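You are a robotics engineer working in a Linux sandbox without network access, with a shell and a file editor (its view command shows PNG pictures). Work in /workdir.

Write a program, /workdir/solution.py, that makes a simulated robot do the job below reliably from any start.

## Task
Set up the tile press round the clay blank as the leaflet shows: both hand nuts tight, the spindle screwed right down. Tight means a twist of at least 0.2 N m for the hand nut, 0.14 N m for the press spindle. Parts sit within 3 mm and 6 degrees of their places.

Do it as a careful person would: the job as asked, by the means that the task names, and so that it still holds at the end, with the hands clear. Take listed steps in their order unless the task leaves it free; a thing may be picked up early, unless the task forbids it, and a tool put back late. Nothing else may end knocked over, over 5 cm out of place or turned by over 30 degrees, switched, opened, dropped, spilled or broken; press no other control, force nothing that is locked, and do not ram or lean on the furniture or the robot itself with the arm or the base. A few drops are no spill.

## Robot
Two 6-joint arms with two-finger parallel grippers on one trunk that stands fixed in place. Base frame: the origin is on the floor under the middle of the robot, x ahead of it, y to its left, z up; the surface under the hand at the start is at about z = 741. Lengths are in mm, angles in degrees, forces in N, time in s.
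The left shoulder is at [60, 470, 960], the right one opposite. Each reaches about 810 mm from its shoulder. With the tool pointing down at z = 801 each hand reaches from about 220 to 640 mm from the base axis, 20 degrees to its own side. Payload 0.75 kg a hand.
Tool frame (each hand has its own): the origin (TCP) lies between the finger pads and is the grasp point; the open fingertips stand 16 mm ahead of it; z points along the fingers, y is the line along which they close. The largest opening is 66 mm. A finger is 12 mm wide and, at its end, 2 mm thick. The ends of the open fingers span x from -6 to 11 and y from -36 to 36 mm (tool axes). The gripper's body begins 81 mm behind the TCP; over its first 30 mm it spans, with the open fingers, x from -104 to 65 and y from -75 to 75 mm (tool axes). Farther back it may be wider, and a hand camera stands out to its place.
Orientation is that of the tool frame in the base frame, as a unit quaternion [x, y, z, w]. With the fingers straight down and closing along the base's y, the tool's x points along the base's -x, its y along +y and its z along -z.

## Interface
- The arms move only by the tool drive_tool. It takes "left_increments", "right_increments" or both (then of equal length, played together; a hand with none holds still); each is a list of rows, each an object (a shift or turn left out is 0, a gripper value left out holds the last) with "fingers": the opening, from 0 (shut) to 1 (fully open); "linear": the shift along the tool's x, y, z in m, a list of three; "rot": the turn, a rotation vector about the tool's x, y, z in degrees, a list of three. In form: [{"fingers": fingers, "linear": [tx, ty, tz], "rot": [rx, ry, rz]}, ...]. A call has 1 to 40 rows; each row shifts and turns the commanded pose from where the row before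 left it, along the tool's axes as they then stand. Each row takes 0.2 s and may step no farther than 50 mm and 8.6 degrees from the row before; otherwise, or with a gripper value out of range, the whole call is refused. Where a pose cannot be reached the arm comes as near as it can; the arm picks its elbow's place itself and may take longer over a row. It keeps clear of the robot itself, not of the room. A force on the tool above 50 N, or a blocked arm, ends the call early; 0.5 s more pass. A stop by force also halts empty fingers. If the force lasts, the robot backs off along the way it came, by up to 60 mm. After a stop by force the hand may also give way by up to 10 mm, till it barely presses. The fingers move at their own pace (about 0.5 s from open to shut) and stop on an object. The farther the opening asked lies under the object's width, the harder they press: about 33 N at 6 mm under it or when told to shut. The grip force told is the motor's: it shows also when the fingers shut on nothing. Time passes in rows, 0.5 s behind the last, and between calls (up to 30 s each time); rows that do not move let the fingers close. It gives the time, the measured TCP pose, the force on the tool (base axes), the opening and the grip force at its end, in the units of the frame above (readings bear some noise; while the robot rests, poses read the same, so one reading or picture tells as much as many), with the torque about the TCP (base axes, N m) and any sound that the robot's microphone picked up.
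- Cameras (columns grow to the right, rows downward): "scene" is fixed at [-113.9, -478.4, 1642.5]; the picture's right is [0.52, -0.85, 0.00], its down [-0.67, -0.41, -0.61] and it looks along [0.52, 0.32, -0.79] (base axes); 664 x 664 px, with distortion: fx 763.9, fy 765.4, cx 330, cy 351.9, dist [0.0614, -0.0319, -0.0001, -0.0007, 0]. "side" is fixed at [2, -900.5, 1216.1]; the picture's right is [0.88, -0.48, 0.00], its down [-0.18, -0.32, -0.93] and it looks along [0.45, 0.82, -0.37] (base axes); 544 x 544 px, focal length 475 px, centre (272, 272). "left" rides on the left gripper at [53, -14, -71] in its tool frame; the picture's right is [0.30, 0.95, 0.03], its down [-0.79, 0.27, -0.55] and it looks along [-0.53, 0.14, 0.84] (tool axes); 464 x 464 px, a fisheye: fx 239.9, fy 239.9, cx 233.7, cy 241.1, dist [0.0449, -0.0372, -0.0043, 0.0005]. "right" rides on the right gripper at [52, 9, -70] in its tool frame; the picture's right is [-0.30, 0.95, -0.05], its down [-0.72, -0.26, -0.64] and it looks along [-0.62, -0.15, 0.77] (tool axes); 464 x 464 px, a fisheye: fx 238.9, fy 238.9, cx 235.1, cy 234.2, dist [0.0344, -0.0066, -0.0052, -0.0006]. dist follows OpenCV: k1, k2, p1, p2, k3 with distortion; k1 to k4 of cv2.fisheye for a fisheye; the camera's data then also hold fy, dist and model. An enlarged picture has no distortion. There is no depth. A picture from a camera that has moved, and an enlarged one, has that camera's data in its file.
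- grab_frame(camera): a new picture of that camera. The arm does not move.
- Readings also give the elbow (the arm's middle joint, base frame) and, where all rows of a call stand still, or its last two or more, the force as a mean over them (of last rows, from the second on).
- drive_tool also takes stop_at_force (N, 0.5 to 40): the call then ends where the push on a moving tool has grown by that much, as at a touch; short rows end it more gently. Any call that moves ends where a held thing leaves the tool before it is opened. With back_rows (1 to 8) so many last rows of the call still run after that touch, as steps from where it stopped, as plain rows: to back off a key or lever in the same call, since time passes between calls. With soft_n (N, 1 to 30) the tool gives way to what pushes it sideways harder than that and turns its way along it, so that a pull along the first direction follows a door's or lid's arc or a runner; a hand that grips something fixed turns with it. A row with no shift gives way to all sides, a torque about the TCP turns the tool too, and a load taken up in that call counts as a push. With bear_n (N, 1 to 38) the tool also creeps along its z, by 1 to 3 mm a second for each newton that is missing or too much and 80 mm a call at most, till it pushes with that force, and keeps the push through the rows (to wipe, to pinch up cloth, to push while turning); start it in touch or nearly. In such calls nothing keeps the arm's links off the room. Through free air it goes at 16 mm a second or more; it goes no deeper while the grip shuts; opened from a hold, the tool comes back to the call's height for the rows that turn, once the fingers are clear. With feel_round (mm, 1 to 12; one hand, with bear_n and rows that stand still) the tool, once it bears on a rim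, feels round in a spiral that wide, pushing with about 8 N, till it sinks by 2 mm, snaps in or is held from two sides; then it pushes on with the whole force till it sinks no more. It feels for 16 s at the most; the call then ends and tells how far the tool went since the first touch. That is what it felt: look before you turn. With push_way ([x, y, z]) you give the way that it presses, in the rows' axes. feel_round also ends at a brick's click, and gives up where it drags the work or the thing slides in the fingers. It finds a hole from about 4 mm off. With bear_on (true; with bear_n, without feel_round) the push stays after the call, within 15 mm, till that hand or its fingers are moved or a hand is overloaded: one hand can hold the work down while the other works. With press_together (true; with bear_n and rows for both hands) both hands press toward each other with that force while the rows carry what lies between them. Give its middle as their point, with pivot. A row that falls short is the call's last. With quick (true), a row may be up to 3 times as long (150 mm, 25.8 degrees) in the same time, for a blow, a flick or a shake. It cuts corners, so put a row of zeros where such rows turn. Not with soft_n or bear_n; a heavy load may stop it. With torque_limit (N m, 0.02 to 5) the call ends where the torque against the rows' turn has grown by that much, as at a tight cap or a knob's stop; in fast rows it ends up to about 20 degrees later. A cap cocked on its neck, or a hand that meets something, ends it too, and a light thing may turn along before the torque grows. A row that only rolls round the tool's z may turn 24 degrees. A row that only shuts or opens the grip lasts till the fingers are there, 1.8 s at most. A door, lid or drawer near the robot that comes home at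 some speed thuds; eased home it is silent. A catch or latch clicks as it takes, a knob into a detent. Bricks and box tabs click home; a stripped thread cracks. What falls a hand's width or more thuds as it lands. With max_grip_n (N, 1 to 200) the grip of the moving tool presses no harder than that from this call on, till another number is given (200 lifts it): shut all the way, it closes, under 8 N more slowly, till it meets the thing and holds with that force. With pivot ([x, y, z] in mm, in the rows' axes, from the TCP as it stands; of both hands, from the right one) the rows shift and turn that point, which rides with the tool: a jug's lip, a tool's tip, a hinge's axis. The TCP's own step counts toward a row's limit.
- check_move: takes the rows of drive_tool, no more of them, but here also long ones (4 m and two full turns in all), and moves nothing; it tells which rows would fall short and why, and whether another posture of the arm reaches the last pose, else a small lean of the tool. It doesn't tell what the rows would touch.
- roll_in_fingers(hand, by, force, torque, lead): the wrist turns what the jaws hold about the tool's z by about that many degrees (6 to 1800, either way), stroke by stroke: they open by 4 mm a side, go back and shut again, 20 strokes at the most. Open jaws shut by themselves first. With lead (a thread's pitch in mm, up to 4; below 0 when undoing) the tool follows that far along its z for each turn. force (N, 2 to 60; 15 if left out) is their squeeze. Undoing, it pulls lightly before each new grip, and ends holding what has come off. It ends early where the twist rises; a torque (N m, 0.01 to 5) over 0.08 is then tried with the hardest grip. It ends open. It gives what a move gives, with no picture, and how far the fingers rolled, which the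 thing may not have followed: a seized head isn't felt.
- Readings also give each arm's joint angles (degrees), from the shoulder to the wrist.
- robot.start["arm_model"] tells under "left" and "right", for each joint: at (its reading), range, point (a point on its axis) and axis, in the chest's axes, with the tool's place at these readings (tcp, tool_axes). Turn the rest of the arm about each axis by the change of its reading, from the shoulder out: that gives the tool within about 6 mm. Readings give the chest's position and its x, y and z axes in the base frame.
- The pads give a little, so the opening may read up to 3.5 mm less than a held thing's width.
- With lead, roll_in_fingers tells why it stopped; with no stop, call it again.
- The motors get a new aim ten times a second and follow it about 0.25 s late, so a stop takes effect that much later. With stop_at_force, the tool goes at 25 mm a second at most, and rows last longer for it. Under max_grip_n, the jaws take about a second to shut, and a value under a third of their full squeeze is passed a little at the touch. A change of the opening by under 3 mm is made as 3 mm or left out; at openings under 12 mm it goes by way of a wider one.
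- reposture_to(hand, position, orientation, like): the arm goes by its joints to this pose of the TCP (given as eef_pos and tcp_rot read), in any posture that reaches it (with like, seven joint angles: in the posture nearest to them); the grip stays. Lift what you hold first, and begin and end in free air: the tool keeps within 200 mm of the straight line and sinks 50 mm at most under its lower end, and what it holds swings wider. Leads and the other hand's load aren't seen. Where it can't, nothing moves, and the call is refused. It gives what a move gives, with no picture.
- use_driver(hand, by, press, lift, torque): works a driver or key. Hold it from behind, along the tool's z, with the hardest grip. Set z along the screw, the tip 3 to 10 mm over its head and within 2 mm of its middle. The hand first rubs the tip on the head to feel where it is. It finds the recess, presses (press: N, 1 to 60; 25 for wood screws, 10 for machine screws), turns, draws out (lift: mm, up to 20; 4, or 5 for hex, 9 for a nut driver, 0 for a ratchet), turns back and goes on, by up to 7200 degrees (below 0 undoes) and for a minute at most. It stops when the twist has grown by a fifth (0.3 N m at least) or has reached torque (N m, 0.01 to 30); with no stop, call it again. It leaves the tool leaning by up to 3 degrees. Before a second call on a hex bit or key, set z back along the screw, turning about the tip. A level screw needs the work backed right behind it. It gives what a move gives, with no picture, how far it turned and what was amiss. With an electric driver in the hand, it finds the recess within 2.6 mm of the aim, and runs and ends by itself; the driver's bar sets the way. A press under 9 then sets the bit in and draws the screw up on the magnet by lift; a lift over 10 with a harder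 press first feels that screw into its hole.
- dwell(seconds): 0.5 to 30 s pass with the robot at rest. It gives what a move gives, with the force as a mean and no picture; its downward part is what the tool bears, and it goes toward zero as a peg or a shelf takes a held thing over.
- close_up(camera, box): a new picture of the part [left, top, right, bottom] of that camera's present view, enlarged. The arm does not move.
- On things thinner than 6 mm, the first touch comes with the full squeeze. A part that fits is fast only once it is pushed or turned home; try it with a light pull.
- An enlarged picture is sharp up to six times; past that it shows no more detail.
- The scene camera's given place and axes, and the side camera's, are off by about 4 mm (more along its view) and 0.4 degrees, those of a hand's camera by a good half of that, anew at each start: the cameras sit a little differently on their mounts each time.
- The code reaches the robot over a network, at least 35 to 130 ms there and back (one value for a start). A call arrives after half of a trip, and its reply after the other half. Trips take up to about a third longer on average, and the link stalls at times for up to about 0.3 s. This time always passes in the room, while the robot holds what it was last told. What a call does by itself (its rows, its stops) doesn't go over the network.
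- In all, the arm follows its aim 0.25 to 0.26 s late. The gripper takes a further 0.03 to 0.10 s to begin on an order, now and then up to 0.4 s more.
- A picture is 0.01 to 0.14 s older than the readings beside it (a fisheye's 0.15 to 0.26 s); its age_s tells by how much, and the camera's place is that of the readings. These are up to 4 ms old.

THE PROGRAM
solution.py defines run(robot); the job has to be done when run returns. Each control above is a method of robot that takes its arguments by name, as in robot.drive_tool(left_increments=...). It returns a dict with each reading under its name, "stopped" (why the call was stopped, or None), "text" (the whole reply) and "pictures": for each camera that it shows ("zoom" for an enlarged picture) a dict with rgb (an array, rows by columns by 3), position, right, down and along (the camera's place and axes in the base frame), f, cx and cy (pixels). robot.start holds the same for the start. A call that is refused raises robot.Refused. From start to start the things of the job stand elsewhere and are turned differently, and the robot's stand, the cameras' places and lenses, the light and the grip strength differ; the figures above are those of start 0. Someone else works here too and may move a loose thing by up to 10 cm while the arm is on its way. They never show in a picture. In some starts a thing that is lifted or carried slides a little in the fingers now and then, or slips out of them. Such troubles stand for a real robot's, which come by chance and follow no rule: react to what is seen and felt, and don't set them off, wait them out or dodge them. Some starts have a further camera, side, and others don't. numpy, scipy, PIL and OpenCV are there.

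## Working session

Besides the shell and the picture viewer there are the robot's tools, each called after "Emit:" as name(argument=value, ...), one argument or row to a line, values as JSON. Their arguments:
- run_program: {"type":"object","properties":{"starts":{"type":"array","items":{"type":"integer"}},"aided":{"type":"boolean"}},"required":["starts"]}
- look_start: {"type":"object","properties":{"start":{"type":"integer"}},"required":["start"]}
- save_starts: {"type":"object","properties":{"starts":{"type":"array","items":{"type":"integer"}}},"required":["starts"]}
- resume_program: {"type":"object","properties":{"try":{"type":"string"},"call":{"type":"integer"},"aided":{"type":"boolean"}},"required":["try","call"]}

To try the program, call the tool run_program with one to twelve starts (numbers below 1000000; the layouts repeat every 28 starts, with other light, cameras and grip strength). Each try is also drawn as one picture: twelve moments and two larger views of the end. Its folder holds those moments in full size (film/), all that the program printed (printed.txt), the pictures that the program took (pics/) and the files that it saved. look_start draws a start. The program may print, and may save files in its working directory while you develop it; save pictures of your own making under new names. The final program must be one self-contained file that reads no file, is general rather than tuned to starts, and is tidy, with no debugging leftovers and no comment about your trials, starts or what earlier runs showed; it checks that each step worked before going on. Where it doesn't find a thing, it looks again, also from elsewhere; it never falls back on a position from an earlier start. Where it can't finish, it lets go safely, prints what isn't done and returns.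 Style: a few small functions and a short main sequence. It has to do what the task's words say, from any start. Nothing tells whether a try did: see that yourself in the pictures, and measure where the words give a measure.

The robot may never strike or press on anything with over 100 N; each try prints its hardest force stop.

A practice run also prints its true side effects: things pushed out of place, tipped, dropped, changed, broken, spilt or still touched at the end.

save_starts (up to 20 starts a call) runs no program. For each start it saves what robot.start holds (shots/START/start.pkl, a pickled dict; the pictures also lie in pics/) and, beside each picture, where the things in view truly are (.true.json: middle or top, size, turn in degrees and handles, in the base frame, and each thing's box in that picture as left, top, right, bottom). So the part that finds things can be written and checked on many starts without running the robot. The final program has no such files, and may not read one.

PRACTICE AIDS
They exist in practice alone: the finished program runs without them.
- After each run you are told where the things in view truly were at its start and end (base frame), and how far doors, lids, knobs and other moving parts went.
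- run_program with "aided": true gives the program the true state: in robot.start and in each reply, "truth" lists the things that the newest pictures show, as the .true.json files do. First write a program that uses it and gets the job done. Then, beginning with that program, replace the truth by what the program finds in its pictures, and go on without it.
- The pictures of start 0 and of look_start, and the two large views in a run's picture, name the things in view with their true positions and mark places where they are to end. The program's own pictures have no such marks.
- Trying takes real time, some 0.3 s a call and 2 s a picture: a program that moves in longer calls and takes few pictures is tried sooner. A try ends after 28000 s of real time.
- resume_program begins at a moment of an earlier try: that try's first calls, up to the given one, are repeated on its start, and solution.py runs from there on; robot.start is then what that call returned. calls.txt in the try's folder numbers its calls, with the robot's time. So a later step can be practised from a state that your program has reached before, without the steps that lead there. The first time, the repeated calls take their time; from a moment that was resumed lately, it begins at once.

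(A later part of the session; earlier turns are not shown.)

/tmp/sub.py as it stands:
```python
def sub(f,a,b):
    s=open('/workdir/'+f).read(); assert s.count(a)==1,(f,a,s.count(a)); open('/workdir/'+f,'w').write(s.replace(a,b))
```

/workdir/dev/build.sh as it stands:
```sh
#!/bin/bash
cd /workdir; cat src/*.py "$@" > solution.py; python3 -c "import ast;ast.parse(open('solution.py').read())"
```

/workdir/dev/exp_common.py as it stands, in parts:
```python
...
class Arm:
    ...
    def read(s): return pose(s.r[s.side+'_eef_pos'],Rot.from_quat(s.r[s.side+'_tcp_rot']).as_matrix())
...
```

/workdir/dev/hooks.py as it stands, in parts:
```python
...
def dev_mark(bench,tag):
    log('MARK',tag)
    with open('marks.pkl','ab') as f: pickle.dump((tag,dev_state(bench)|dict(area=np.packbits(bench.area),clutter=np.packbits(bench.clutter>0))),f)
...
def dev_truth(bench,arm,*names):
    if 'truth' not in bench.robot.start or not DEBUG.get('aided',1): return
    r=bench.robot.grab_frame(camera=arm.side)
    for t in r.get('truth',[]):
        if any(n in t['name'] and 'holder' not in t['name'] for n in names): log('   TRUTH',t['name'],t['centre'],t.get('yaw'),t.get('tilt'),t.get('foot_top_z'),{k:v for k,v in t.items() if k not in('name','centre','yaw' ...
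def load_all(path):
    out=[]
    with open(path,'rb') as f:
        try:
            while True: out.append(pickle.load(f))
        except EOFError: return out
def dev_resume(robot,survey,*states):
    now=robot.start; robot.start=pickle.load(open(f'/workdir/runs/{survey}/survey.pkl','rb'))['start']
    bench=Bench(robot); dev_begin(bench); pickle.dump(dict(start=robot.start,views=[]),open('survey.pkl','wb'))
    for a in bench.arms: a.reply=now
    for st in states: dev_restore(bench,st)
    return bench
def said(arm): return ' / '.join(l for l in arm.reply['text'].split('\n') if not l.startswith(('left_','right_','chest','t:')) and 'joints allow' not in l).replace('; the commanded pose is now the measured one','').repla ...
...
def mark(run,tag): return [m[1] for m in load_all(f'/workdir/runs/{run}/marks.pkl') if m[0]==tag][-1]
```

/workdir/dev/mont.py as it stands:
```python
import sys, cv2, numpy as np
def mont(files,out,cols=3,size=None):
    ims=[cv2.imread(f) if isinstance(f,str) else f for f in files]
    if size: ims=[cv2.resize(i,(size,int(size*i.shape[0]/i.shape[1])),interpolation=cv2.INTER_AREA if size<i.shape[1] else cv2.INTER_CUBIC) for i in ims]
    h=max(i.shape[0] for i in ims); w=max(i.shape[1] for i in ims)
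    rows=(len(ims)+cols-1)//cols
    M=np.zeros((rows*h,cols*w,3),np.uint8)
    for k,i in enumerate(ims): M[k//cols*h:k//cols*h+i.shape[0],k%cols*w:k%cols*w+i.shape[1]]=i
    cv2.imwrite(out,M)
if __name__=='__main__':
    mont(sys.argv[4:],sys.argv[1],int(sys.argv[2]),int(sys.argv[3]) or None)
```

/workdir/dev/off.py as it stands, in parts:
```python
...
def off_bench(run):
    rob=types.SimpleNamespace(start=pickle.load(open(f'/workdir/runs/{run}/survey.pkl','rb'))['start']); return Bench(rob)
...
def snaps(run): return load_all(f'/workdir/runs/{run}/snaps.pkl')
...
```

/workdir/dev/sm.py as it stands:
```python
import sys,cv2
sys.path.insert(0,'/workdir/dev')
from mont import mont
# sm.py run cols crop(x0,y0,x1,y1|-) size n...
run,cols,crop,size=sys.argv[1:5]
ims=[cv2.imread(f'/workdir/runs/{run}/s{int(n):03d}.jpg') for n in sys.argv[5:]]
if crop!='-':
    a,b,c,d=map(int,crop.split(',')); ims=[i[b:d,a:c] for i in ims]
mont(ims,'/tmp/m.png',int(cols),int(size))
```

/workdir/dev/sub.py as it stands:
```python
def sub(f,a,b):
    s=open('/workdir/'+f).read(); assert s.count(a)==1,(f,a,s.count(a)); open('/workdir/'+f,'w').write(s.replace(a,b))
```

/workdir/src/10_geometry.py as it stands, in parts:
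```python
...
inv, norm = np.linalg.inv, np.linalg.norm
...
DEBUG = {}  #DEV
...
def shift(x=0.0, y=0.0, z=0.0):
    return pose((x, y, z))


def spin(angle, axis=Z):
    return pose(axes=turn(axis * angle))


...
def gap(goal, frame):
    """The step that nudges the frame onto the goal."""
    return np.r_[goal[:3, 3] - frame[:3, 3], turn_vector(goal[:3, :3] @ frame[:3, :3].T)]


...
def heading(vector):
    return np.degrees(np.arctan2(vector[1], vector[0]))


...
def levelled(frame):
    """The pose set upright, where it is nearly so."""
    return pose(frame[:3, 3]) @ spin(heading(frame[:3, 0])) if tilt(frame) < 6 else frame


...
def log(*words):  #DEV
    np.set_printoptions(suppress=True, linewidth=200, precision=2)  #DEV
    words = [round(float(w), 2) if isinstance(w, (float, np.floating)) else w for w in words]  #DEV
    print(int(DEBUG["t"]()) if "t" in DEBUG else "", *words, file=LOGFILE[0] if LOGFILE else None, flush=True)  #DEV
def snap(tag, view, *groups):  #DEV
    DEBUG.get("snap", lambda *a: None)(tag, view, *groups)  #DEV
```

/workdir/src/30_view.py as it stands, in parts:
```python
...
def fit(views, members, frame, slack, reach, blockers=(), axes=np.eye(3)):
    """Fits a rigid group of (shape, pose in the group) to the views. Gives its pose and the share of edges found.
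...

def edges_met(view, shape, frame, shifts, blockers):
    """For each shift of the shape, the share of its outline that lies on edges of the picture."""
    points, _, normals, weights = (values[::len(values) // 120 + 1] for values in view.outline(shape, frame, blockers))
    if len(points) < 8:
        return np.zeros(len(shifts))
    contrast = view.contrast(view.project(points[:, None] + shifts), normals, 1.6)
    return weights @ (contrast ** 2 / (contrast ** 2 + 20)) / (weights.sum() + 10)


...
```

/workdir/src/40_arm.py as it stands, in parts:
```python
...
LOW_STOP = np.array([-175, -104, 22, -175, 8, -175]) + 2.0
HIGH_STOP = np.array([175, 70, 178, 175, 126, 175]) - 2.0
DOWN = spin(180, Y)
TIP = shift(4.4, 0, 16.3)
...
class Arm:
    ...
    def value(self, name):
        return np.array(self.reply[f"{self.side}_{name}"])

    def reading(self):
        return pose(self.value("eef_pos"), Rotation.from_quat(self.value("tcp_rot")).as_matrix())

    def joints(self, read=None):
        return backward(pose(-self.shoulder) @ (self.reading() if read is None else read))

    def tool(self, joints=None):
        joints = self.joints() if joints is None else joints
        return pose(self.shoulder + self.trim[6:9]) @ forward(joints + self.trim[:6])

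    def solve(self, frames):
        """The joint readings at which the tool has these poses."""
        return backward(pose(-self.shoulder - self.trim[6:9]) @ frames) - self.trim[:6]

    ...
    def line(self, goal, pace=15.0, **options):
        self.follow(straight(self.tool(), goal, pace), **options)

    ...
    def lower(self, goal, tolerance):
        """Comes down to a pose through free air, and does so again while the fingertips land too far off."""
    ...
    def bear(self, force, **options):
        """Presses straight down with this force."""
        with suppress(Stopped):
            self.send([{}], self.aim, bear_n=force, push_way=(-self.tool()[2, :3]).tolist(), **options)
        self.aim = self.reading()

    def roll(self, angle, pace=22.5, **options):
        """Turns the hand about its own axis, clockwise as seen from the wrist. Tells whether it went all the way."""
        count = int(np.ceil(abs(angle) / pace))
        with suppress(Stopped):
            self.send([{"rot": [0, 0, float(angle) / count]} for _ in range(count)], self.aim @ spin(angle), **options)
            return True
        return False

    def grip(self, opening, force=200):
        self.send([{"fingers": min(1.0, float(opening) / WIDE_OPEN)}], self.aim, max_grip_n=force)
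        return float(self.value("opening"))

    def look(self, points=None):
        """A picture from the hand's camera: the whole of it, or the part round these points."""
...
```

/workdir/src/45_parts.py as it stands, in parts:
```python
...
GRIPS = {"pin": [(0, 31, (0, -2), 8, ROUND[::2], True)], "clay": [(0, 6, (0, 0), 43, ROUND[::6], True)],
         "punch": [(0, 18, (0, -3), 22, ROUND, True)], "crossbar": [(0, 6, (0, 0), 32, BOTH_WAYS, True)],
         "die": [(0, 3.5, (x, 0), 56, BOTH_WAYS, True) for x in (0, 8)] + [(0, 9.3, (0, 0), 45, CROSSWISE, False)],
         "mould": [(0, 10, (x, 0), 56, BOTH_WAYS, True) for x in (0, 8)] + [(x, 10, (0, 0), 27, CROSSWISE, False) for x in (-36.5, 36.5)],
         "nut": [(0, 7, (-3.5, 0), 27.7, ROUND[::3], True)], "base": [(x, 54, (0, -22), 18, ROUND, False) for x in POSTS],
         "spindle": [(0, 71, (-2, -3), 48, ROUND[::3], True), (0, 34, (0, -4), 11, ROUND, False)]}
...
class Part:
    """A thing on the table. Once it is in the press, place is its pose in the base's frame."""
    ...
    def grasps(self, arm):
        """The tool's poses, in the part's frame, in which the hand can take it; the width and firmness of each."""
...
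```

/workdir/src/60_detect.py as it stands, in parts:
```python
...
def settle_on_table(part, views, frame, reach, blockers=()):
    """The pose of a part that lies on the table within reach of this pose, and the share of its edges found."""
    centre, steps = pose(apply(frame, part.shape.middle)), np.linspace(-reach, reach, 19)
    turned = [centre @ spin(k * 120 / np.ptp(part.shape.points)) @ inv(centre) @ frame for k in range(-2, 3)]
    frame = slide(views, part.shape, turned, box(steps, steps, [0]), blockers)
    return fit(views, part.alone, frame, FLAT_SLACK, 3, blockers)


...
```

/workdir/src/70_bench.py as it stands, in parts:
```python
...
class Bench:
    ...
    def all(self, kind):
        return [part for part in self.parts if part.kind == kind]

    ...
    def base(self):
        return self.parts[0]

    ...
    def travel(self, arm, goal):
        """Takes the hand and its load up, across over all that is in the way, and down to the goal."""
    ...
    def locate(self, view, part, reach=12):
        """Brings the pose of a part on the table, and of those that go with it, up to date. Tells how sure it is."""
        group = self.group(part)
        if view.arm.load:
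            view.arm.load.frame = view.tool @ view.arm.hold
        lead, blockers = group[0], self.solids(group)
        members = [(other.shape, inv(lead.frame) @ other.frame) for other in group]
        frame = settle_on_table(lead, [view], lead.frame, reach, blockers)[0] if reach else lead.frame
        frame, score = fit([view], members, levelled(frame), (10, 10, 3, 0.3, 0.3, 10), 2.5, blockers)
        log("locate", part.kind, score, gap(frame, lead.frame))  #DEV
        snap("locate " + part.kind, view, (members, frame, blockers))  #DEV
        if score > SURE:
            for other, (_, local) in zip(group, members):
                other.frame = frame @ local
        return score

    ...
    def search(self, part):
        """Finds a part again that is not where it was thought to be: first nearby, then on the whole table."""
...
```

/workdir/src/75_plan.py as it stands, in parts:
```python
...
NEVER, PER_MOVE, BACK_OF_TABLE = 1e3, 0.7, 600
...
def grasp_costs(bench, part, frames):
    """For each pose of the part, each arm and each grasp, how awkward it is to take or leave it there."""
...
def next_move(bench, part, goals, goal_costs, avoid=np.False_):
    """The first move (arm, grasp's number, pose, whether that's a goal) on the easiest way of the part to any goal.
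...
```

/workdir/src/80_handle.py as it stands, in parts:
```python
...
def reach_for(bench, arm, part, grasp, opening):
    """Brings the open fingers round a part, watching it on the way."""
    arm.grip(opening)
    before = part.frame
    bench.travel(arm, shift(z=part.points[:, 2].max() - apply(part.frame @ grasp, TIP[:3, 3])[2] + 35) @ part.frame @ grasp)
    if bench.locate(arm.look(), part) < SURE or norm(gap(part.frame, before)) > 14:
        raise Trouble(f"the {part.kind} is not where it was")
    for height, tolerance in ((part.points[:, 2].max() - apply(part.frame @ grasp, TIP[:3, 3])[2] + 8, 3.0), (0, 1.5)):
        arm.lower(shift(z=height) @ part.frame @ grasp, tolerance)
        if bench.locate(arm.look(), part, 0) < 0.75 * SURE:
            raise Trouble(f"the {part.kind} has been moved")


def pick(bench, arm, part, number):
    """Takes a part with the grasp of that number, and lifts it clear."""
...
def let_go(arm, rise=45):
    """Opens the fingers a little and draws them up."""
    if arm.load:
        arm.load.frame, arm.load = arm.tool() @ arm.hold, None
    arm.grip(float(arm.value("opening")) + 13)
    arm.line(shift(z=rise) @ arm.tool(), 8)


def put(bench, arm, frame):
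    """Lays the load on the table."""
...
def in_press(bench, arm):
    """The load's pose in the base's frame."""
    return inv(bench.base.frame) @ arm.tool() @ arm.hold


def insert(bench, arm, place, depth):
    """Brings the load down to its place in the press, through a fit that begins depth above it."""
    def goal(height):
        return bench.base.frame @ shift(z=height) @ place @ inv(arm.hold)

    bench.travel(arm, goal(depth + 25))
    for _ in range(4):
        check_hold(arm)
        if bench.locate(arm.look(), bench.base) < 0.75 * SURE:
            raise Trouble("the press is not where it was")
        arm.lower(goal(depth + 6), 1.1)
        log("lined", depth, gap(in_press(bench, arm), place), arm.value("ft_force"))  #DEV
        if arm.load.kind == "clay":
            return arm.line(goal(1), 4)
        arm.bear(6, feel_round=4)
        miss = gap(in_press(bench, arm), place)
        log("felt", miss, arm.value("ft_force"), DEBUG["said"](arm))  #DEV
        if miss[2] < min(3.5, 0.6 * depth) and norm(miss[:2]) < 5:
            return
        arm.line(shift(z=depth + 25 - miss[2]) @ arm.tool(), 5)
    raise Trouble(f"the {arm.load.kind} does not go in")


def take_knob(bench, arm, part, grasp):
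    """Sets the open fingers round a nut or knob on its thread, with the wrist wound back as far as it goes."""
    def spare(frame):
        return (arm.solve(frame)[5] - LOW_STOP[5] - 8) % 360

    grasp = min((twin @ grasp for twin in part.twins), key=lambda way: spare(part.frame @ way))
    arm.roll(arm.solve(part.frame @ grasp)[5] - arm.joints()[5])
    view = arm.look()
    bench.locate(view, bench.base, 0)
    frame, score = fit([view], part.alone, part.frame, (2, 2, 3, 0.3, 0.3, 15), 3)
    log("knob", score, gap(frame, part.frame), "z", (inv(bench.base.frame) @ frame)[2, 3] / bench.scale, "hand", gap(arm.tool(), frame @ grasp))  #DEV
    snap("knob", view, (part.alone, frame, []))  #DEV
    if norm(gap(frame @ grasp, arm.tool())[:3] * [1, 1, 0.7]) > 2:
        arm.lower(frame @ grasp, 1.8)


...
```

```bash
cd /workdir && python3 - <<'E'
exec(open('dev/sub.py').read())
sub('src/80_handle.py','''    before = part.frame
''','''    before = part.middle
''')
sub('src/80_handle.py','norm(gap(part.frame, before)) > 14','norm(part.middle - before) > 14')
sub('src/80_handle.py','''        arm.bear(6, feel_round=4)
        miss = gap(in_press(bench, arm), place)
        log("felt", miss, arm.value("ft_force"), DEBUG["said"](arm))  #DEV
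        if miss[2] < min(3.5, 0.6 * depth) and norm(miss[:2]) < 5:
            return
''','''        for options in ({}, {"feel_round": 4}):
            arm.bear(5, **options)
            log("felt", options, gap(in_press(bench, arm), place), arm.value("ft_force"), DEBUG["said"](arm))  #DEV
            bench.locate(arm.look(), bench.base, 0)
            miss = gap(in_press(bench, arm), place)
            log("seen", miss)  #DEV
            if miss[2] < min(3.5, 0.5 * depth) and norm(miss[:2]) < 5:
                return
''')
sub('src/70_bench.py','''        frame = settle_on_table(lead, [view], lead.frame, reach, blockers)[0] if reach else lead.frame
        frame, score = fit([view], members, levelled(frame), (10, 10, 3, 0.3, 0.3, 10), 2.5, blockers)
''','''        guesses = [lead.frame] + ([settle_on_table(lead, [view], lead.frame, reach, blockers)[0]] if reach else [])
        frame, score = best_of([fit([view], members, levelled(guess), (10, 10, 3, 0.3, 0.3, 10), 2.5, blockers) for guess in guesses], 0.03)
''')
sub('src/30_view.py','''def edges_met(''','''def best_of(fits, lead):
    """The first of these fits, unless another one's score leads by so much."""
    best = max(fits, key=lambda found: found[1])
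    return best if best[1] > fits[0][1] + lead else fits[0]


def edges_met(''')
E
cat > /tmp/a.py <<'E'
exec(open('/workdir/dev/off.py').read())
S=snaps('019_start1')
for r in S:
    if 890<r['state']['t']<960: print(r['n'],r['tag'],r['state']['t'],[a['load'] for a in r['state']['arms']])
b=off_bench('019_start1'); P=Part('spindle',.94); G=P.grasps(b.arms[0])
for g,w,f in zip(*G):
    if abs(g[1,1]-1)<1e-3: print(round(np.degrees(np.arctan2(g[2,0],-g[2,2]))),w.round(),end='; ')
E
python3 /tmp/a.py
```

```text
41 locate base 893.6 [None, None]
42 knob 893.6 [None, None]
43 locate base 905.1 [None, None]
44 knob 905.1 [None, None]
45 locate spindle 939.7 [None, None]
46 locate spindle 942.8 [None, None]
47 locate spindle 946.3 [None, None]
48 hold spindle 951.1 [None, 10]
49 hold spindle 959.5 [None, 10]
-135 45.0; -130 45.0; -125 45.0; -120 45.0; -115 45.0; -110 45.0; -105 45.0; -100 45.0; -95 45.0; -90 45.0; -85 45.0; -80 45.0; -75 45.0; -70 45.0; -65 45.0; -60 45.0; -55 45.0; -50 45.0; -45 45.0; -40 45.0; -35 45.0; -30 45.0; -25 45.0; -20 45.0; -15 45.0; -10 45.0; -5 45.0; 0 45.0; 5 45.0; 10 45.0; 15 45.0; 20 45.0; 25 45.0; 30 45.0; 35 45.0; 40 45.0; 45 45.0; 50 45.0; 55 45.0; 60 45.0; 65 45.0; 70 45.0; 75 45.0; 80 45.0; 85 45.0; 90 45.0; 95 45.0; 100 45.0; 105 45.0; 110 45.0; 115 45.0; 120 45.0; 125 45.0; 130 45.0; 135 45.0; -135 10.0; -130 10.0; -125 10.0; -120 10.0; -115 10.0; -110 10.0; -105 10.0; -100 10.0; -95 10.0; -90 10.0; -85 10.0; -80 10.0; -75 10.0; -70 10.0; -65 10.0; -60 10.0; 60 10.0; 65 10.0; 70 10.0; 75 10.0; 80 10.0; 85 10.0; 90 10.0; 95 10.0; 100 10.0; 105 10.0; 110 10.0; 115 10.0; 120 10.0; 125 10.0; 130 10.0; 135 10.0; 
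```

```bash
cd /workdir && cat > dev/x_spin.py <<'E'

def run(robot):
    bench=dev_resume(robot,'011_start1',mark('017_start1','nut on'),[r for r in load_all('/workdir/runs/019_start1/snaps.pkl') if r['n']==44][0]['state']); s=bench.scale
    try:
        for a in bench.arms: a.aim=a.reading()
        part=bench.all('spindle')[0]
        places=[shift(0,0,107*s)@t for t in part.twins]
        for _ in range(5):
            goals=[bench.base.frame@p for p in places]
            G=part.grasps(bench.arms[0])
            c=grasp_costs(bench,part,goals)+NEVER*~G[2]
            c+=.1*abs(np.degrees(np.arcsin(G[0][:,2,0]))+22)
            arm,g,frame,last=next_move(bench,part,goals,c)
            try: pick(bench,arm,part,g)
            except Trouble as e: log('TROUBLE',e); let_go(arm); bench.search(part); continue
            dev_truth(bench,arm,'spindle')
            if last: break
            put(bench,arm,frame)
        place=places[[frame is g_ for g_ in goals].index(True)]
        dev_mark(bench,'held')
        insert(bench,arm,place,8*s)
        dev_truth(bench,arm,'spindle','crossbar'); dev_mark(bench,'spindle in')
        arm.grip(float(arm.value('opening'))+6); dev_truth(bench,arm,'spindle'); snap('open',arm.look())
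        arm.grip(66); robot.dwell(seconds=2); dev_truth(bench,arm,'spindle'); snap('open',arm.look())
    except Exception: log(traceback.format_exc()); print(traceback.format_exc()[-600:])
E
dev/build.sh dev/hooks.py dev/x_spin.py
```

```text
(no output)
```

Emit:
resume_program(
  try="019_start1",
  call=607,
  aided=true,
)

```text
start 1: the program ran to its end; ended at 1025 s after 64 calls; force stops 0; side effects: the hand isn't clear of press spindle; picture: runs/020_start1/film.png
truly, at the start (base frame, mm): press base middle [492.0, 138.0, 806.0], turned -41.0 degrees; guide pin middle [290.0, 263.0, 773.0], turned 55.0 degrees; guide pin middle [298.0, 226.0, 773.0], turned -46.0 degrees; flower die middle [365.0, 464.0, 753.0], turned -167.0 degrees; tile mould middle [476.0, 347.0, 756.0], turned -17.0 degrees; clay blank middle [360.0, 368.0, 752.0], turned -114.0 degrees; square punch middle [503.0, -29.0, 760.0], turned 32.0 degrees; press crossbar middle [321.0, 99.0, 756.0], turned -77.0 degrees; hand nut middle [336.0, -95.0, 754.0], turned -5.0 degrees; hand nut middle [354.0, -140.0, 754.0], turned -66.0 degrees; press spindle middle [418.0, -137.0, 762.0], turned -180.0 degrees; spindle holder middle [551.0, -127.0, 766.0], turned -71.0 degrees; pin holder middle [294.0, 245.0, 756.0], turned -78.0 degrees; folded orange t-shirt middle [413.0, 669.0, 777.0]
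truly, at the end (base frame, mm): press base middle [419.0, 203.0, 806.0], turned -40.0 degrees; guide pin middle [393.0, 226.0, 776.0], turned -51.0 degrees; guide pin middle [447.0, 179.0, 776.0], turned 51.0 degrees; flower die middle [420.0, 203.0, 774.0], turned 140.0 degrees; tile mould middle [420.0, 202.0, 785.0], turned -40.0 degrees; square punch middle [421.0, 201.0, 803.0], turned -40.0 degrees; press crossbar middle [420.0, 202.0, 847.0], turned -40.0 degrees; hand nut middle [365.0, 248.0, 861.0], turned -12.0 degrees; hand nut middle [473.0, 157.0, 861.0], turned -106.0 degrees; press spindle middle [420.0, 202.0, 864.0], turned 49.0 degrees; pin holder middle [292.0, 246.0, 756.0], turned -78.0 degrees; leaflet middle [780.0, 88.0, 887.0], turned -72.0 degrees; spindle holder middle [551.0, -127.0, 766.0], turned -71.0 degrees
```

```bash
cd /workdir && grep -v "snap\|   lower" runs/020_start1/log.txt | cut -c1-220; ls runs/020_start1/*.jpg | wc -l
```

```text
916 plan spindle 1.82 now 0.0 direct 5.32 arm 1 via [ 346.8  -110.37  751.54] lean 1.96 1.96 w 45.11
931 locate spindle 0.48 [ 0.05  0.03  0.06  0.02 -0.11 -0.75]
934 locate spindle 0.46 [ 0.46 -0.53 -2.04  0.   -0.03  0.48]
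939 locate spindle 0.43 [-0.27 -0.13  0.84  0.   -0.02  0.4 ]
939 pick spindle off [-0.42  0.79  1.44  0.23  0.11  0.12]
941 gripped 43.8 45.11 33.0
944 hold spindle 0.48 [ 0.02  0.03 -0.03 -0.   -0.2   0.22] 0.51 [ 2.09 -0.04  2.45 -0.   -4.6  -0.27]
944    TRUTH press spindle [418.0, -137.0, 793.0] 179.0 74 [759.0, 826.0] {}
949 hold spindle 0.4 [-0.04 -0.04 -0.    0.   -0.04 -0.12] 0.49 [ 1.97 -0.23  2.83  0.02 -4.64 -0.6 ]
957 locate spindle 0.48 [ 0.32 -2.08 -0.34 -0.03 -0.   -0.6 ]
957 plan spindle 1.14 now 0.67 direct 1.14 arm 0 goal [421.21 201.55 849.39] lean 47.96 24.75 w 45.11
970 locate spindle 0.63 [ 0.18 -0.29  0.89 -0.06  0.   -0.23]
973 locate spindle 0.65 [-0.74 -0.15 -0.35 -0.04  0.   -0.57]
978 locate spindle 0.58 [-0.3   0.13  0.56 -0.02 -0.   -0.22]
978 pick spindle off [-0.57 -0.55  1.44  0.04  0.33 -0.42]
980 gripped 43.7 45.11 33.1
983 hold spindle 0.58 [ 0.39 -0.18  0.05 -0.04  0.    0.21] 0.59 [ 0.6  -0.16  0.3  -0.07  0.58  0.33]
983    TRUTH press spindle [348.0, -74.0, 791.0] -100.0 73 [758.0, 824.0] {}
983 MARK held
992 hold spindle 0.4 [-0.17 -0.09 -0.06  0.08 -0.22 -0.26] 0.43 [-1.56  0.02  0.6   0.41  0.01 -0.72]
992 locate base 0.66 [-0.43  1.01 -0.93 -0.05  0.32  0.4 ]
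994 lined 7.52 [-0.68  0.12 14.03 -0.07  0.08 -0.34] [0.7 0.6 1.1]
995 felt {} [-0.16  0.08 11.43 -0.06  0.1  -0.44] [ 0.3 -0.9  0.6] 
996 locate base 0.66 [-0.38  0.27 -0.05  0.11  0.08 -0.1 ]
996 seen [-0.38 -0.02 11.48 -0.03  0.23 -0.34]
1015 felt {'feel_round': 4} [ -1.15   1.68 -24.51   0.82   1.02   1.36] [ 4.4 -4.2  2.5] the left tool went : [-0.1, 0.2, -0.6]
1017 locate base 0.68 [ 0.07 -0.36 -0.21  0.01 -0.09  0.25]
1017 seen [ -1.01   1.45 -24.31   0.88   0.96   1.1 ]
1017    TRUTH press crossbar [420.0, 202.0, 847.0] -40.0 0 [838.0, 856.0] {}
1017    TRUTH press spindle [420.0, 202.0, 864.0] 49.0 0 [826.0, 901.0] {}
1017 MARK spindle in
1018    TRUTH press spindle [420.0, 202.0, 864.0] 49.0 0 [827.0, 901.0] {}
1020    TRUTH press spindle [420.0, 202.0, 864.0] 49.0 0 [827.0, 901.0] {}
16
```

```bash
cd /workdir && python3 dev/sm.py 020_start1 4 - 400 4 5 7 9 11 12 14 16; tail -8 runs/020_start1/calls.txt
```

```text
664 1018.5 s grab_frame
665 1019.7 s dwell
666 1019.8 s grab_frame
667 1020.8 s drive_tool
668 1023.4 s dwell
669 1023.5 s grab_frame
670 1024.6 s dwell
671 1024.7 s grab_frame
```

View /tmp/m.png

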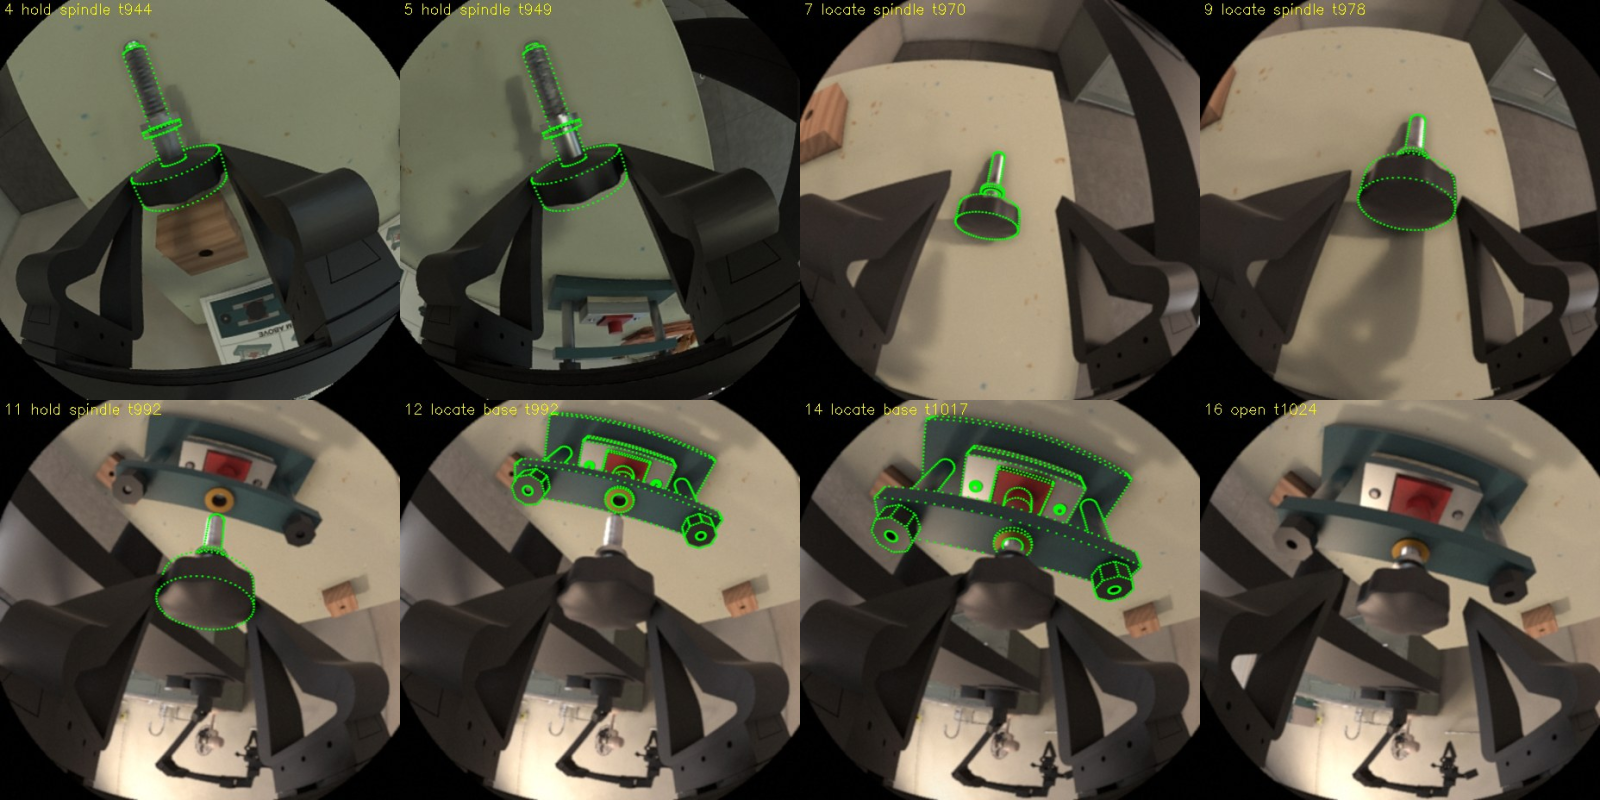

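```bash
cd /workdir && python3 - <<'E'
s=open('src/80_handle.py').read()
i=s.index('def take_knob')
s=s[:i]+'''def wound_back(arm, part):
    """The upright grasp on a nut or knob that leaves the wrist the longest stroke."""
    grasp = shift(z=GRIPS[part.kind][0][1] * part.scale) @ DOWN @ shift(-0.5, 0, -TIP[2, 3])
    return min((twin @ grasp for twin in part.twins), key=lambda way: (arm.solve(part.frame @ way)[5] - LOW_STOP[5] - 8) % 360)


def watch_knob(bench, arm, part):
    """Brings the height and the turn of a nut or knob on its thread up to date."""
    view = arm.look()
    bench.locate(view, bench.base, 0)
    frame, score = fit([view], part.alone, part.frame, (2, 2, 3, 0.3, 0.3, 15), 3)
    log("knob", score, gap(frame, part.frame), "z", (inv(bench.base.frame) @ frame)[2, 3] / bench.scale)  #DEV
    snap("knob", view, (part.alone, frame, []))  #DEV
    return frame


def take_knob(bench, arm, part):
    """Winds the wrist back and sets the open fingers round a nut or knob on its thread."""
    grasp = wound_back(arm, part)
    arm.roll(arm.solve(part.frame @ grasp)[5] - arm.joints()[5])
    goal = watch_knob(bench, arm, part) @ grasp
    if norm(gap(goal, arm.tool())[:3] * [1, 1, 0.7]) > 2:
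        arm.lower(goal, 1.8)
'''
open('src/80_handle.py','w').write(s)
E
cat > dev/x_spin.py <<'E'

def curve(bench,arm,kind,top):
    arm.grip(0); j0=arm.joints()[5]
    for k in range(60):
        arm.roll(2); 
        r=bench.robot.grab_frame(camera=arm.side)
        t=min([t for t in r['truth'] if kind in t['name'] and 'holder' not in t['name']],key=lambda t:norm(t['centre']-arm.tool()[:3,3]))
        log('curve',2*k+2,arm.joints()[5]-j0,arm.value('wrist_torque'),arm.value('opening'),t['yaw'],t['foot_top_z'],said(arm))
        if abs(arm.value('wrist_torque')[2])>top or arm.joints()[5]>170: break
def run(robot):
    bench=dev_resume(robot,'011_start1',mark('020_start1','spindle in')); s=bench.scale
    try:
        arm=bench.arms[0]; arm.aim=arm.reading(); part=arm.load
        part.place=shift(0,0,84.6*s)@spin(heading(in_press(bench,arm)[:3,0])); let_go(arm); part.frame=bench.base.frame@part.place
        bench.travel(arm,shift(z=35)@part.frame@wound_back(arm,part))
        for _ in range(12):
            take_knob(bench,arm,part)
            arm.grip(0,14); before=arm.joints()[5]
            free=arm.roll(HIGH_STOP[5]-8-before,torque_limit=.09); turned=arm.joints()[5]-before
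            log("stroke", turned, arm.value("wrist_torque"), arm.value("ft_force"), arm.value("opening"), said(arm))
            if not free: curve(bench,arm,'spindle',.7)
            turned=arm.joints()[5]-before
            part.place=shift(z=-3*turned/360)@part.place@spin(-turned); part.frame=bench.base.frame@part.place
            arm.grip(66); dev_truth(bench,arm,'spindle','punch')
            if not free: break
        arm.line(shift(z=45)@arm.tool(),8)
        part=bench.all('nut')[0]; arm.grip(42)
        bench.travel(arm,shift(z=35)@part.frame@wound_back(arm,part))
        take_knob(bench,arm,part); dev_truth(bench,arm,'nut'); curve(bench,arm,'nut',1.2); arm.grip(42); dev_truth(bench,arm,'nut')
    except Exception: log(traceback.format_exc()); print(traceback.format_exc()[-600:])
E
dev/build.sh dev/hooks.py dev/x_spin.py
```

```text
(no output)
```

Emit:
resume_program(
  try="020_start1",
  call=671,
  aided=true,
)

```text
start 1: the program ran to its end; ended at 1209 s after 212 calls; force stops 0; side effects: the hand isn't clear of press spindle; picture: runs/021_start1/film.png
truly, at the start (base frame, mm): press base middle [492.0, 138.0, 806.0], turned -41.0 degrees; guide pin middle [290.0, 263.0, 773.0], turned 55.0 degrees; guide pin middle [298.0, 226.0, 773.0], turned -46.0 degrees; flower die middle [365.0, 464.0, 753.0], turned -167.0 degrees; tile mould middle [476.0, 347.0, 756.0], turned -17.0 degrees; clay blank middle [360.0, 368.0, 752.0], turned -114.0 degrees; square punch middle [503.0, -29.0, 760.0], turned 32.0 degrees; press crossbar middle [321.0, 99.0, 756.0], turned -77.0 degrees; hand nut middle [336.0, -95.0, 754.0], turned -5.0 degrees; hand nut middle [354.0, -140.0, 754.0], turned -66.0 degrees; press spindle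 middle [418.0, -137.0, 762.0], turned -180.0 degrees; spindle holder middle [551.0, -127.0, 766.0], turned -71.0 degrees; pin holder middle [294.0, 245.0, 756.0], turned -78.0 degrees; folded orange t-shirt middle [413.0, 669.0, 777.0]
truly, at the end (base frame, mm): press base middle [427.0, 200.0, 806.0], turned -41.0 degrees; flower die middle [428.0, 200.0, 774.0], turned 138.0 degrees; tile mould middle [428.0, 200.0, 785.0], turned -41.0 degrees; square punch middle [428.0, 199.0, 803.0], turned -41.0 degrees; press crossbar middle [427.0, 199.0, 847.0], turned -41.0 degrees; hand nut middle [374.0, 247.0, 861.0], turned -13.0 degrees; hand nut middle [480.0, 154.0, 861.0], turned -140.0 degrees; press spindle middle [427.0, 199.0, 855.0], turned 79.0 degrees; pin holder middle [292.0, 246.0, 756.0], turned -78.0 degrees; spindle holder middle [551.0, -127.0, 766.0], turned -71.0 degrees; leaflet middle [780.0, 88.0, 887.0], turned -72.0 degrees
```

```bash
cd /workdir && grep -v "snap\|   lower\|locate" runs/021_start1/log.txt | cut -c1-200
```

```text
1036 knob 0.43 [-0.12 -0.87 -1.58  0.01  0.    1.77] z 82.92
1045 stroke 304.25 [0.12 0.02 0.03] [ 3.6 -2.7  0.3] 43.5 
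1046    TRUTH square punch [421.0, 201.0, 803.0] -40.0 0 [790.0, 817.0] {}
1046    TRUTH press spindle [420.0, 202.0, 863.0] 106.0 0 [825.0, 900.0] {}
1050 knob 0.39 [ 0.46 -0.31 -0.83 -0.01  0.03 -4.68] z 81.02
1056 stroke 312.81 [ 0.06 -0.13 -0.03] [ 2.6 -1.4 -0.4] 43.6 
1057    TRUTH square punch [421.0, 201.0, 803.0] -40.0 0 [790.0, 817.0] {}
1057    TRUTH press spindle [420.0, 202.0, 861.0] 154.0 0 [824.0, 899.0] {}
1062 knob 0.43 [ 0.09 -0.18 -0.44 -0.01  0.02 -2.46] z 78.66
1069 stroke 315.13 [0.07 0.   0.05] [1.2 0.3 0.5] 43.5 
1070    TRUTH square punch [421.0, 201.0, 803.0] -40.0 0 [790.0, 817.0] {}
1070    TRUTH press spindle [420.0, 202.0, 860.0] -160.0 0 [822.0, 897.0] {}
1074 knob 0.42 [ 0.06  0.06 -0.14  0.    0.02 -1.11] z 76.19
1082 stroke 313.57 [0.07 0.   0.01] [ 4.7 -4.7  0. ] 44.0 
1083    TRUTH square punch [421.0, 201.0, 803.0] -40.0 0 [790.0, 817.0] {}
1083    TRUTH press spindle [420.0, 202.0, 859.0] -113.0 0 [821.0, 896.0] {}
1088 knob 0.43 [ 0.15 -0.05  0.88 -0.01  0.01 -0.18] z 74.49
1095 stroke 316.96 [-0.13  0.   -0.01] [-3.6  2.4  1.4] 43.6 
1096    TRUTH square punch [421.0, 201.0, 803.0] -40.0 0 [790.0, 817.0] {}
1096    TRUTH press spindle [420.0, 202.0, 857.0] -70.0 0 [820.0, 895.0] {}
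1101 knob 0.38 [ 0.06 -0.29  1.42  0.01  0.01 -1.26] z 72.26
1108 stroke 315.21 [-0.08  0.04  0.05] [ 0.2 -0.5  0.1] 44.0 
1109    TRUTH square punch [420.0, 201.0, 803.0] -40.0 0 [790.0, 817.0] {}
1109    TRUTH press spindle [419.0, 202.0, 856.0] -25.0 0 [818.0, 893.0] {}
1113 knob 0.32 [-0.11  0.05  0.99  0.02  0.   -1.67] z 69.0
1119 stroke 253.14 [-0.03 -0.04 -0.12] [ 1.1 -1.1  2.9] 44.1 row 13 (left hand): the torque grew by the amount asked
1121 curve 2 0.51 [-0.03 -0.05  0.13] 43.5 93.0 [817.0, 892.0] 
1122 curve 4 2.17 [-0.01 -0.07  0.14] 43.5 91.0 [817.0, 892.0] 
1123 curve 6 3.97 [-0.06 -0.07  0.18] 43.5 89.0 [817.0, 892.0] 
1124 curve 8 6.15 [-0.02 -0.05  0.15] 43.5 87.0 [817.0, 892.0] 
1125 curve 10 7.96 [-0.03 -0.05  0.2 ] 43.5 86.0 [817.0, 892.0] 
1126 curve 12 9.73 [-0.08 -0.11  0.19] 43.5 84.0 [817.0, 892.0] 
1127 curve 14 11.87 [-0.06 -0.11  0.18] 43.5 82.0 [817.0, 892.0] 
1128 curve 16 13.73 [-0.09 -0.08  0.29] 43.5 80.0 [817.0, 892.0] 
1129 curve 18 13.73 [-0.04 -0.07  0.48] 43.5 80.0 [817.0, 892.0] 
1129 curve 20 15.09 [0.14 0.05 0.62] 43.5 80.0 [817.0, 892.0] 
1130 curve 22 16.9 [0.11 0.02 0.69] 43.5 80.0 [817.0, 892.0] 
1131 curve 24 18.12 [ 0.03 -0.02  0.76] 43.3 80.0 [817.0, 892.0] 
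1132    TRUTH square punch [420.0, 201.0, 803.0] -40.0 0 [790.0, 817.0] {}
1132    TRUTH press spindle [419.0, 202.0, 855.0] 80.0 0 [817.0, 892.0] {}
1146 knob 0.49 [-0.5   0.38 -0.86 -0.   -0.    2.03] z 111.48
1150    TRUTH hand nut [365.0, 248.0, 861.0] -12.0 0 [853.0, 868.0] {}
1150    TRUTH hand nut [473.0, 157.0, 861.0] -106.0 0 [853.0, 868.0] {}
1152 curve 2 0.64 [0.07 0.07 0.21] 25.3 -106.0 [853.0, 868.0] 
1153 curve 4 2.2 [0.04 0.07 0.24] 25.2 -106.0 [853.0, 868.0] 
1154 curve 6 3.84 [0.04 0.   0.32] 25.1 -107.0 [853.0, 868.0] 
1155 curve 8 5.16 [0.06 0.03 0.42] 25.1 -107.0 [853.0, 868.0] 
1155 curve 10 7.03 [0.09 0.14 0.4 ] 25.1 -108.0 [853.0, 868.0] 
1156 curve 12 9.15 [0.1  0.19 0.39] 25.1 -110.0 [853.0, 868.0] 
1157 curve 14 10.78 [0.04 0.26 0.48] 25.1 -111.0 [853.0, 868.0] 
1158 curve 16 12.65 [0.1  0.19 0.52] 25.2 -112.0 [853.0, 868.0] 
1159 curve 18 14.36 [-0.07  0.01  0.49] 25.2 -114.0 [853.0, 868.0] 
1160 curve 20 16.21 [-0.03  0.05  0.57] 25.2 -115.0 [853.0, 868.0] 
1161 curve 22 18.39 [0.1  0.07 0.57] 25.3 -117.0 [853.0, 868.0] 
1162 curve 24 19.61 [-0.04  0.07  0.62] 25.3 -118.0 [853.0, 868.0] 
1163 curve 26 21.67 [0.17 0.32 0.63] 25.4 -119.0 [853.0, 868.0] 
1164 curve 28 23.53 [0.13 0.25 0.68] 25.4 -121.0 [853.0, 868.0] 
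1165 curve 30 25.22 [0.14 0.19 0.69] 25.5 -122.0 [853.0, 868.0] 
1166 curve 32 27.3 [-0.13 -0.18  0.69] 25.7 -123.0 [853.0, 868.0] 
1167 curve 34 29.94 [0.09 0.13 0.66] 25.9 -124.0 [853.0, 868.0] 
1168 curve 36 31.78 [0.09 0.11 0.63] 26.1 -125.0 [853.0, 868.0] 
1169 curve 38 34.03 [0.04 0.02 0.57] 26.2 -125.0 [853.0, 868.0] 
1170 curve 40 35.83 [ 0.   -0.1   0.62] 26.3 -126.0 [853.0, 868.0] 
1171 curve 42 37.89 [-0.09 -0.11  0.56] 26.5 -126.0 [853.0, 868.0] 
1172 curve 44 40.22 [0.01 0.04 0.55] 26.6 -127.0 [853.0, 868.0] 
1172 curve 46 42.18 [ 0.06 -0.02  0.55] 26.7 -128.0 [853.0, 868.0] 
1173 curve 48 45.61 [-0.08  0.07  0.42] 26.6 -128.0 [853.0, 868.0] 
1174 curve 50 46.09 [0.17 0.22 0.58] 26.6 -128.0 [853.0, 868.0] 
1175 curve 52 47.07 [-0.15 -0.15  0.69] 26.6 -129.0 [853.0, 868.0] 
1176 curve 54 48.47 [0.46 0.39 0.81] 26.6 -130.0 [853.0, 868.0] 
1177 curve 56 50.04 [0.07 0.03 0.82] 26.6 -131.0 [853.0, 868.0] 
1178 curve 58 56.05 [-0.06 -0.08  0.23] 25.7 -132.0 [853.0, 868.0] 
1179 curve 60 57.23 [ 0.17 -0.06  0.44] 25.5 -132.0 [853.0, 868.0] 
1180 curve 62 58.7 [-0.08 -0.06  0.48] 25.4 -132.0 [853.0, 868.0] 
1181 curve 64 60.54 [-0.22 -0.12  0.51] 25.2 -133.0 [853.0, 868.0] 
1182 curve 66 62.66 [ 0.08 -0.05  0.49] 25.0 -133.0 [853.0, 868.0] 
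1183 curve 68 64.54 [-0.05 -0.07  0.48] 24.8 -133.0 [853.0, 868.0] 
1184 curve 70 66.66 [-0.16 -0.14  0.47] 24.8 -134.0 [853.0, 868.0] 
1185 curve 72 68.65 [-0.09 -0.15  0.44] 24.6 -134.0 [853.0, 868.0] 
1186 curve 74 70.65 [-0.07 -0.13  0.51] 24.6 -134.0 [853.0, 868.0] 
1187 curve 76 72.65 [-0.1  -0.05  0.49] 24.4 -135.0 [853.0, 868.0] 
1188 curve 78 73.34 [0.22 0.18 0.65] 24.4 -135.0 [853.0, 868.0] 
1188 curve 80 74.43 [0.1  0.13 0.81] 24.3 -136.0 [853.0, 868.0] 
1189 curve 82 76.01 [0.07 0.02 0.89] 24.3 -137.0 [853.0, 868.0] 
1190 curve 84 77.91 [0.18 0.01 0.91] 24.3 -138.0 [853.0, 868.0] 
1191 curve 86 79.68 [0.09 0.   0.93] 24.3 -139.0 [853.0, 868.0] 
1192 curve 88 85.79 [0.   0.04 0.28] 22.0 -139.0 [853.0, 868.0] 
1193 curve 90 87.64 [-0.03  0.07  0.35] 21.4 -139.0 [853.0, 868.0] 
1194 curve 92 89.46 [0.03 0.04 0.37] 20.8 -139.0 [853.0, 868.0] 
1195 curve 94 91.12 [0.06 0.01 0.38] 20.4 -139.0 [853.0, 868.0] 
1196 curve 96 93.2 [0.13 0.14 0.4 ] 19.8 -140.0 [853.0, 868.0] 
1197 curve 98 95.13 [-0.02  0.04  0.39] 19.2 -140.0 [853.0, 868.0] 
1198 curve 100 96.91 [0.11 0.1  0.4 ] 18.9 -140.0 [853.0, 868.0] 
1199 curve 102 98.88 [0.13 0.14 0.43] 18.5 -140.0 [853.0, 868.0] 
1200 curve 104 101.11 [0.14 0.14 0.45] 18.1 -141.0 [853.0, 868.0] 
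1201 curve 106 102.49 [0.14 0.13 0.48] 17.8 -141.0 [853.0, 868.0] 
1202 curve 108 104.92 [ 0.1  -0.28  0.11] 13.0 -140.0 [853.0, 868.0] 
1203 curve 110 108.1 [-0.06 -0.03  0.02] 0.0 -13.0 [853.0, 868.0] row 1 (left hand): the held thing left the tool
1204 curve 112 109.51 [-0.1  -0.05  0.02] 0.0 -13.0 [853.0, 868.0] 
1205 curve 114 111.52 [-0.07 -0.03  0.04] 0.0 -13.0 [853.0, 868.0] 
1206 curve 116 113.56 [-0.04 -0.06  0.03] 0.0 -13.0 [853.0, 868.0] 
1207 curve 118 115.4 [-0.07  0.01  0.04] 0.0 -13.0 [853.0, 868.0] 
1208 curve 120 117.39 [-0.1  -0.07  0.05] 0.0 -13.0 [853.0, 868.0] 
1209    TRUTH hand nut [374.0, 247.0, 861.0] -13.0 0 [853.0, 868.0] {}
1209    TRUTH hand nut [480.0, 154.0, 861.0] -140.0 0 [853.0, 868.0] {}
```

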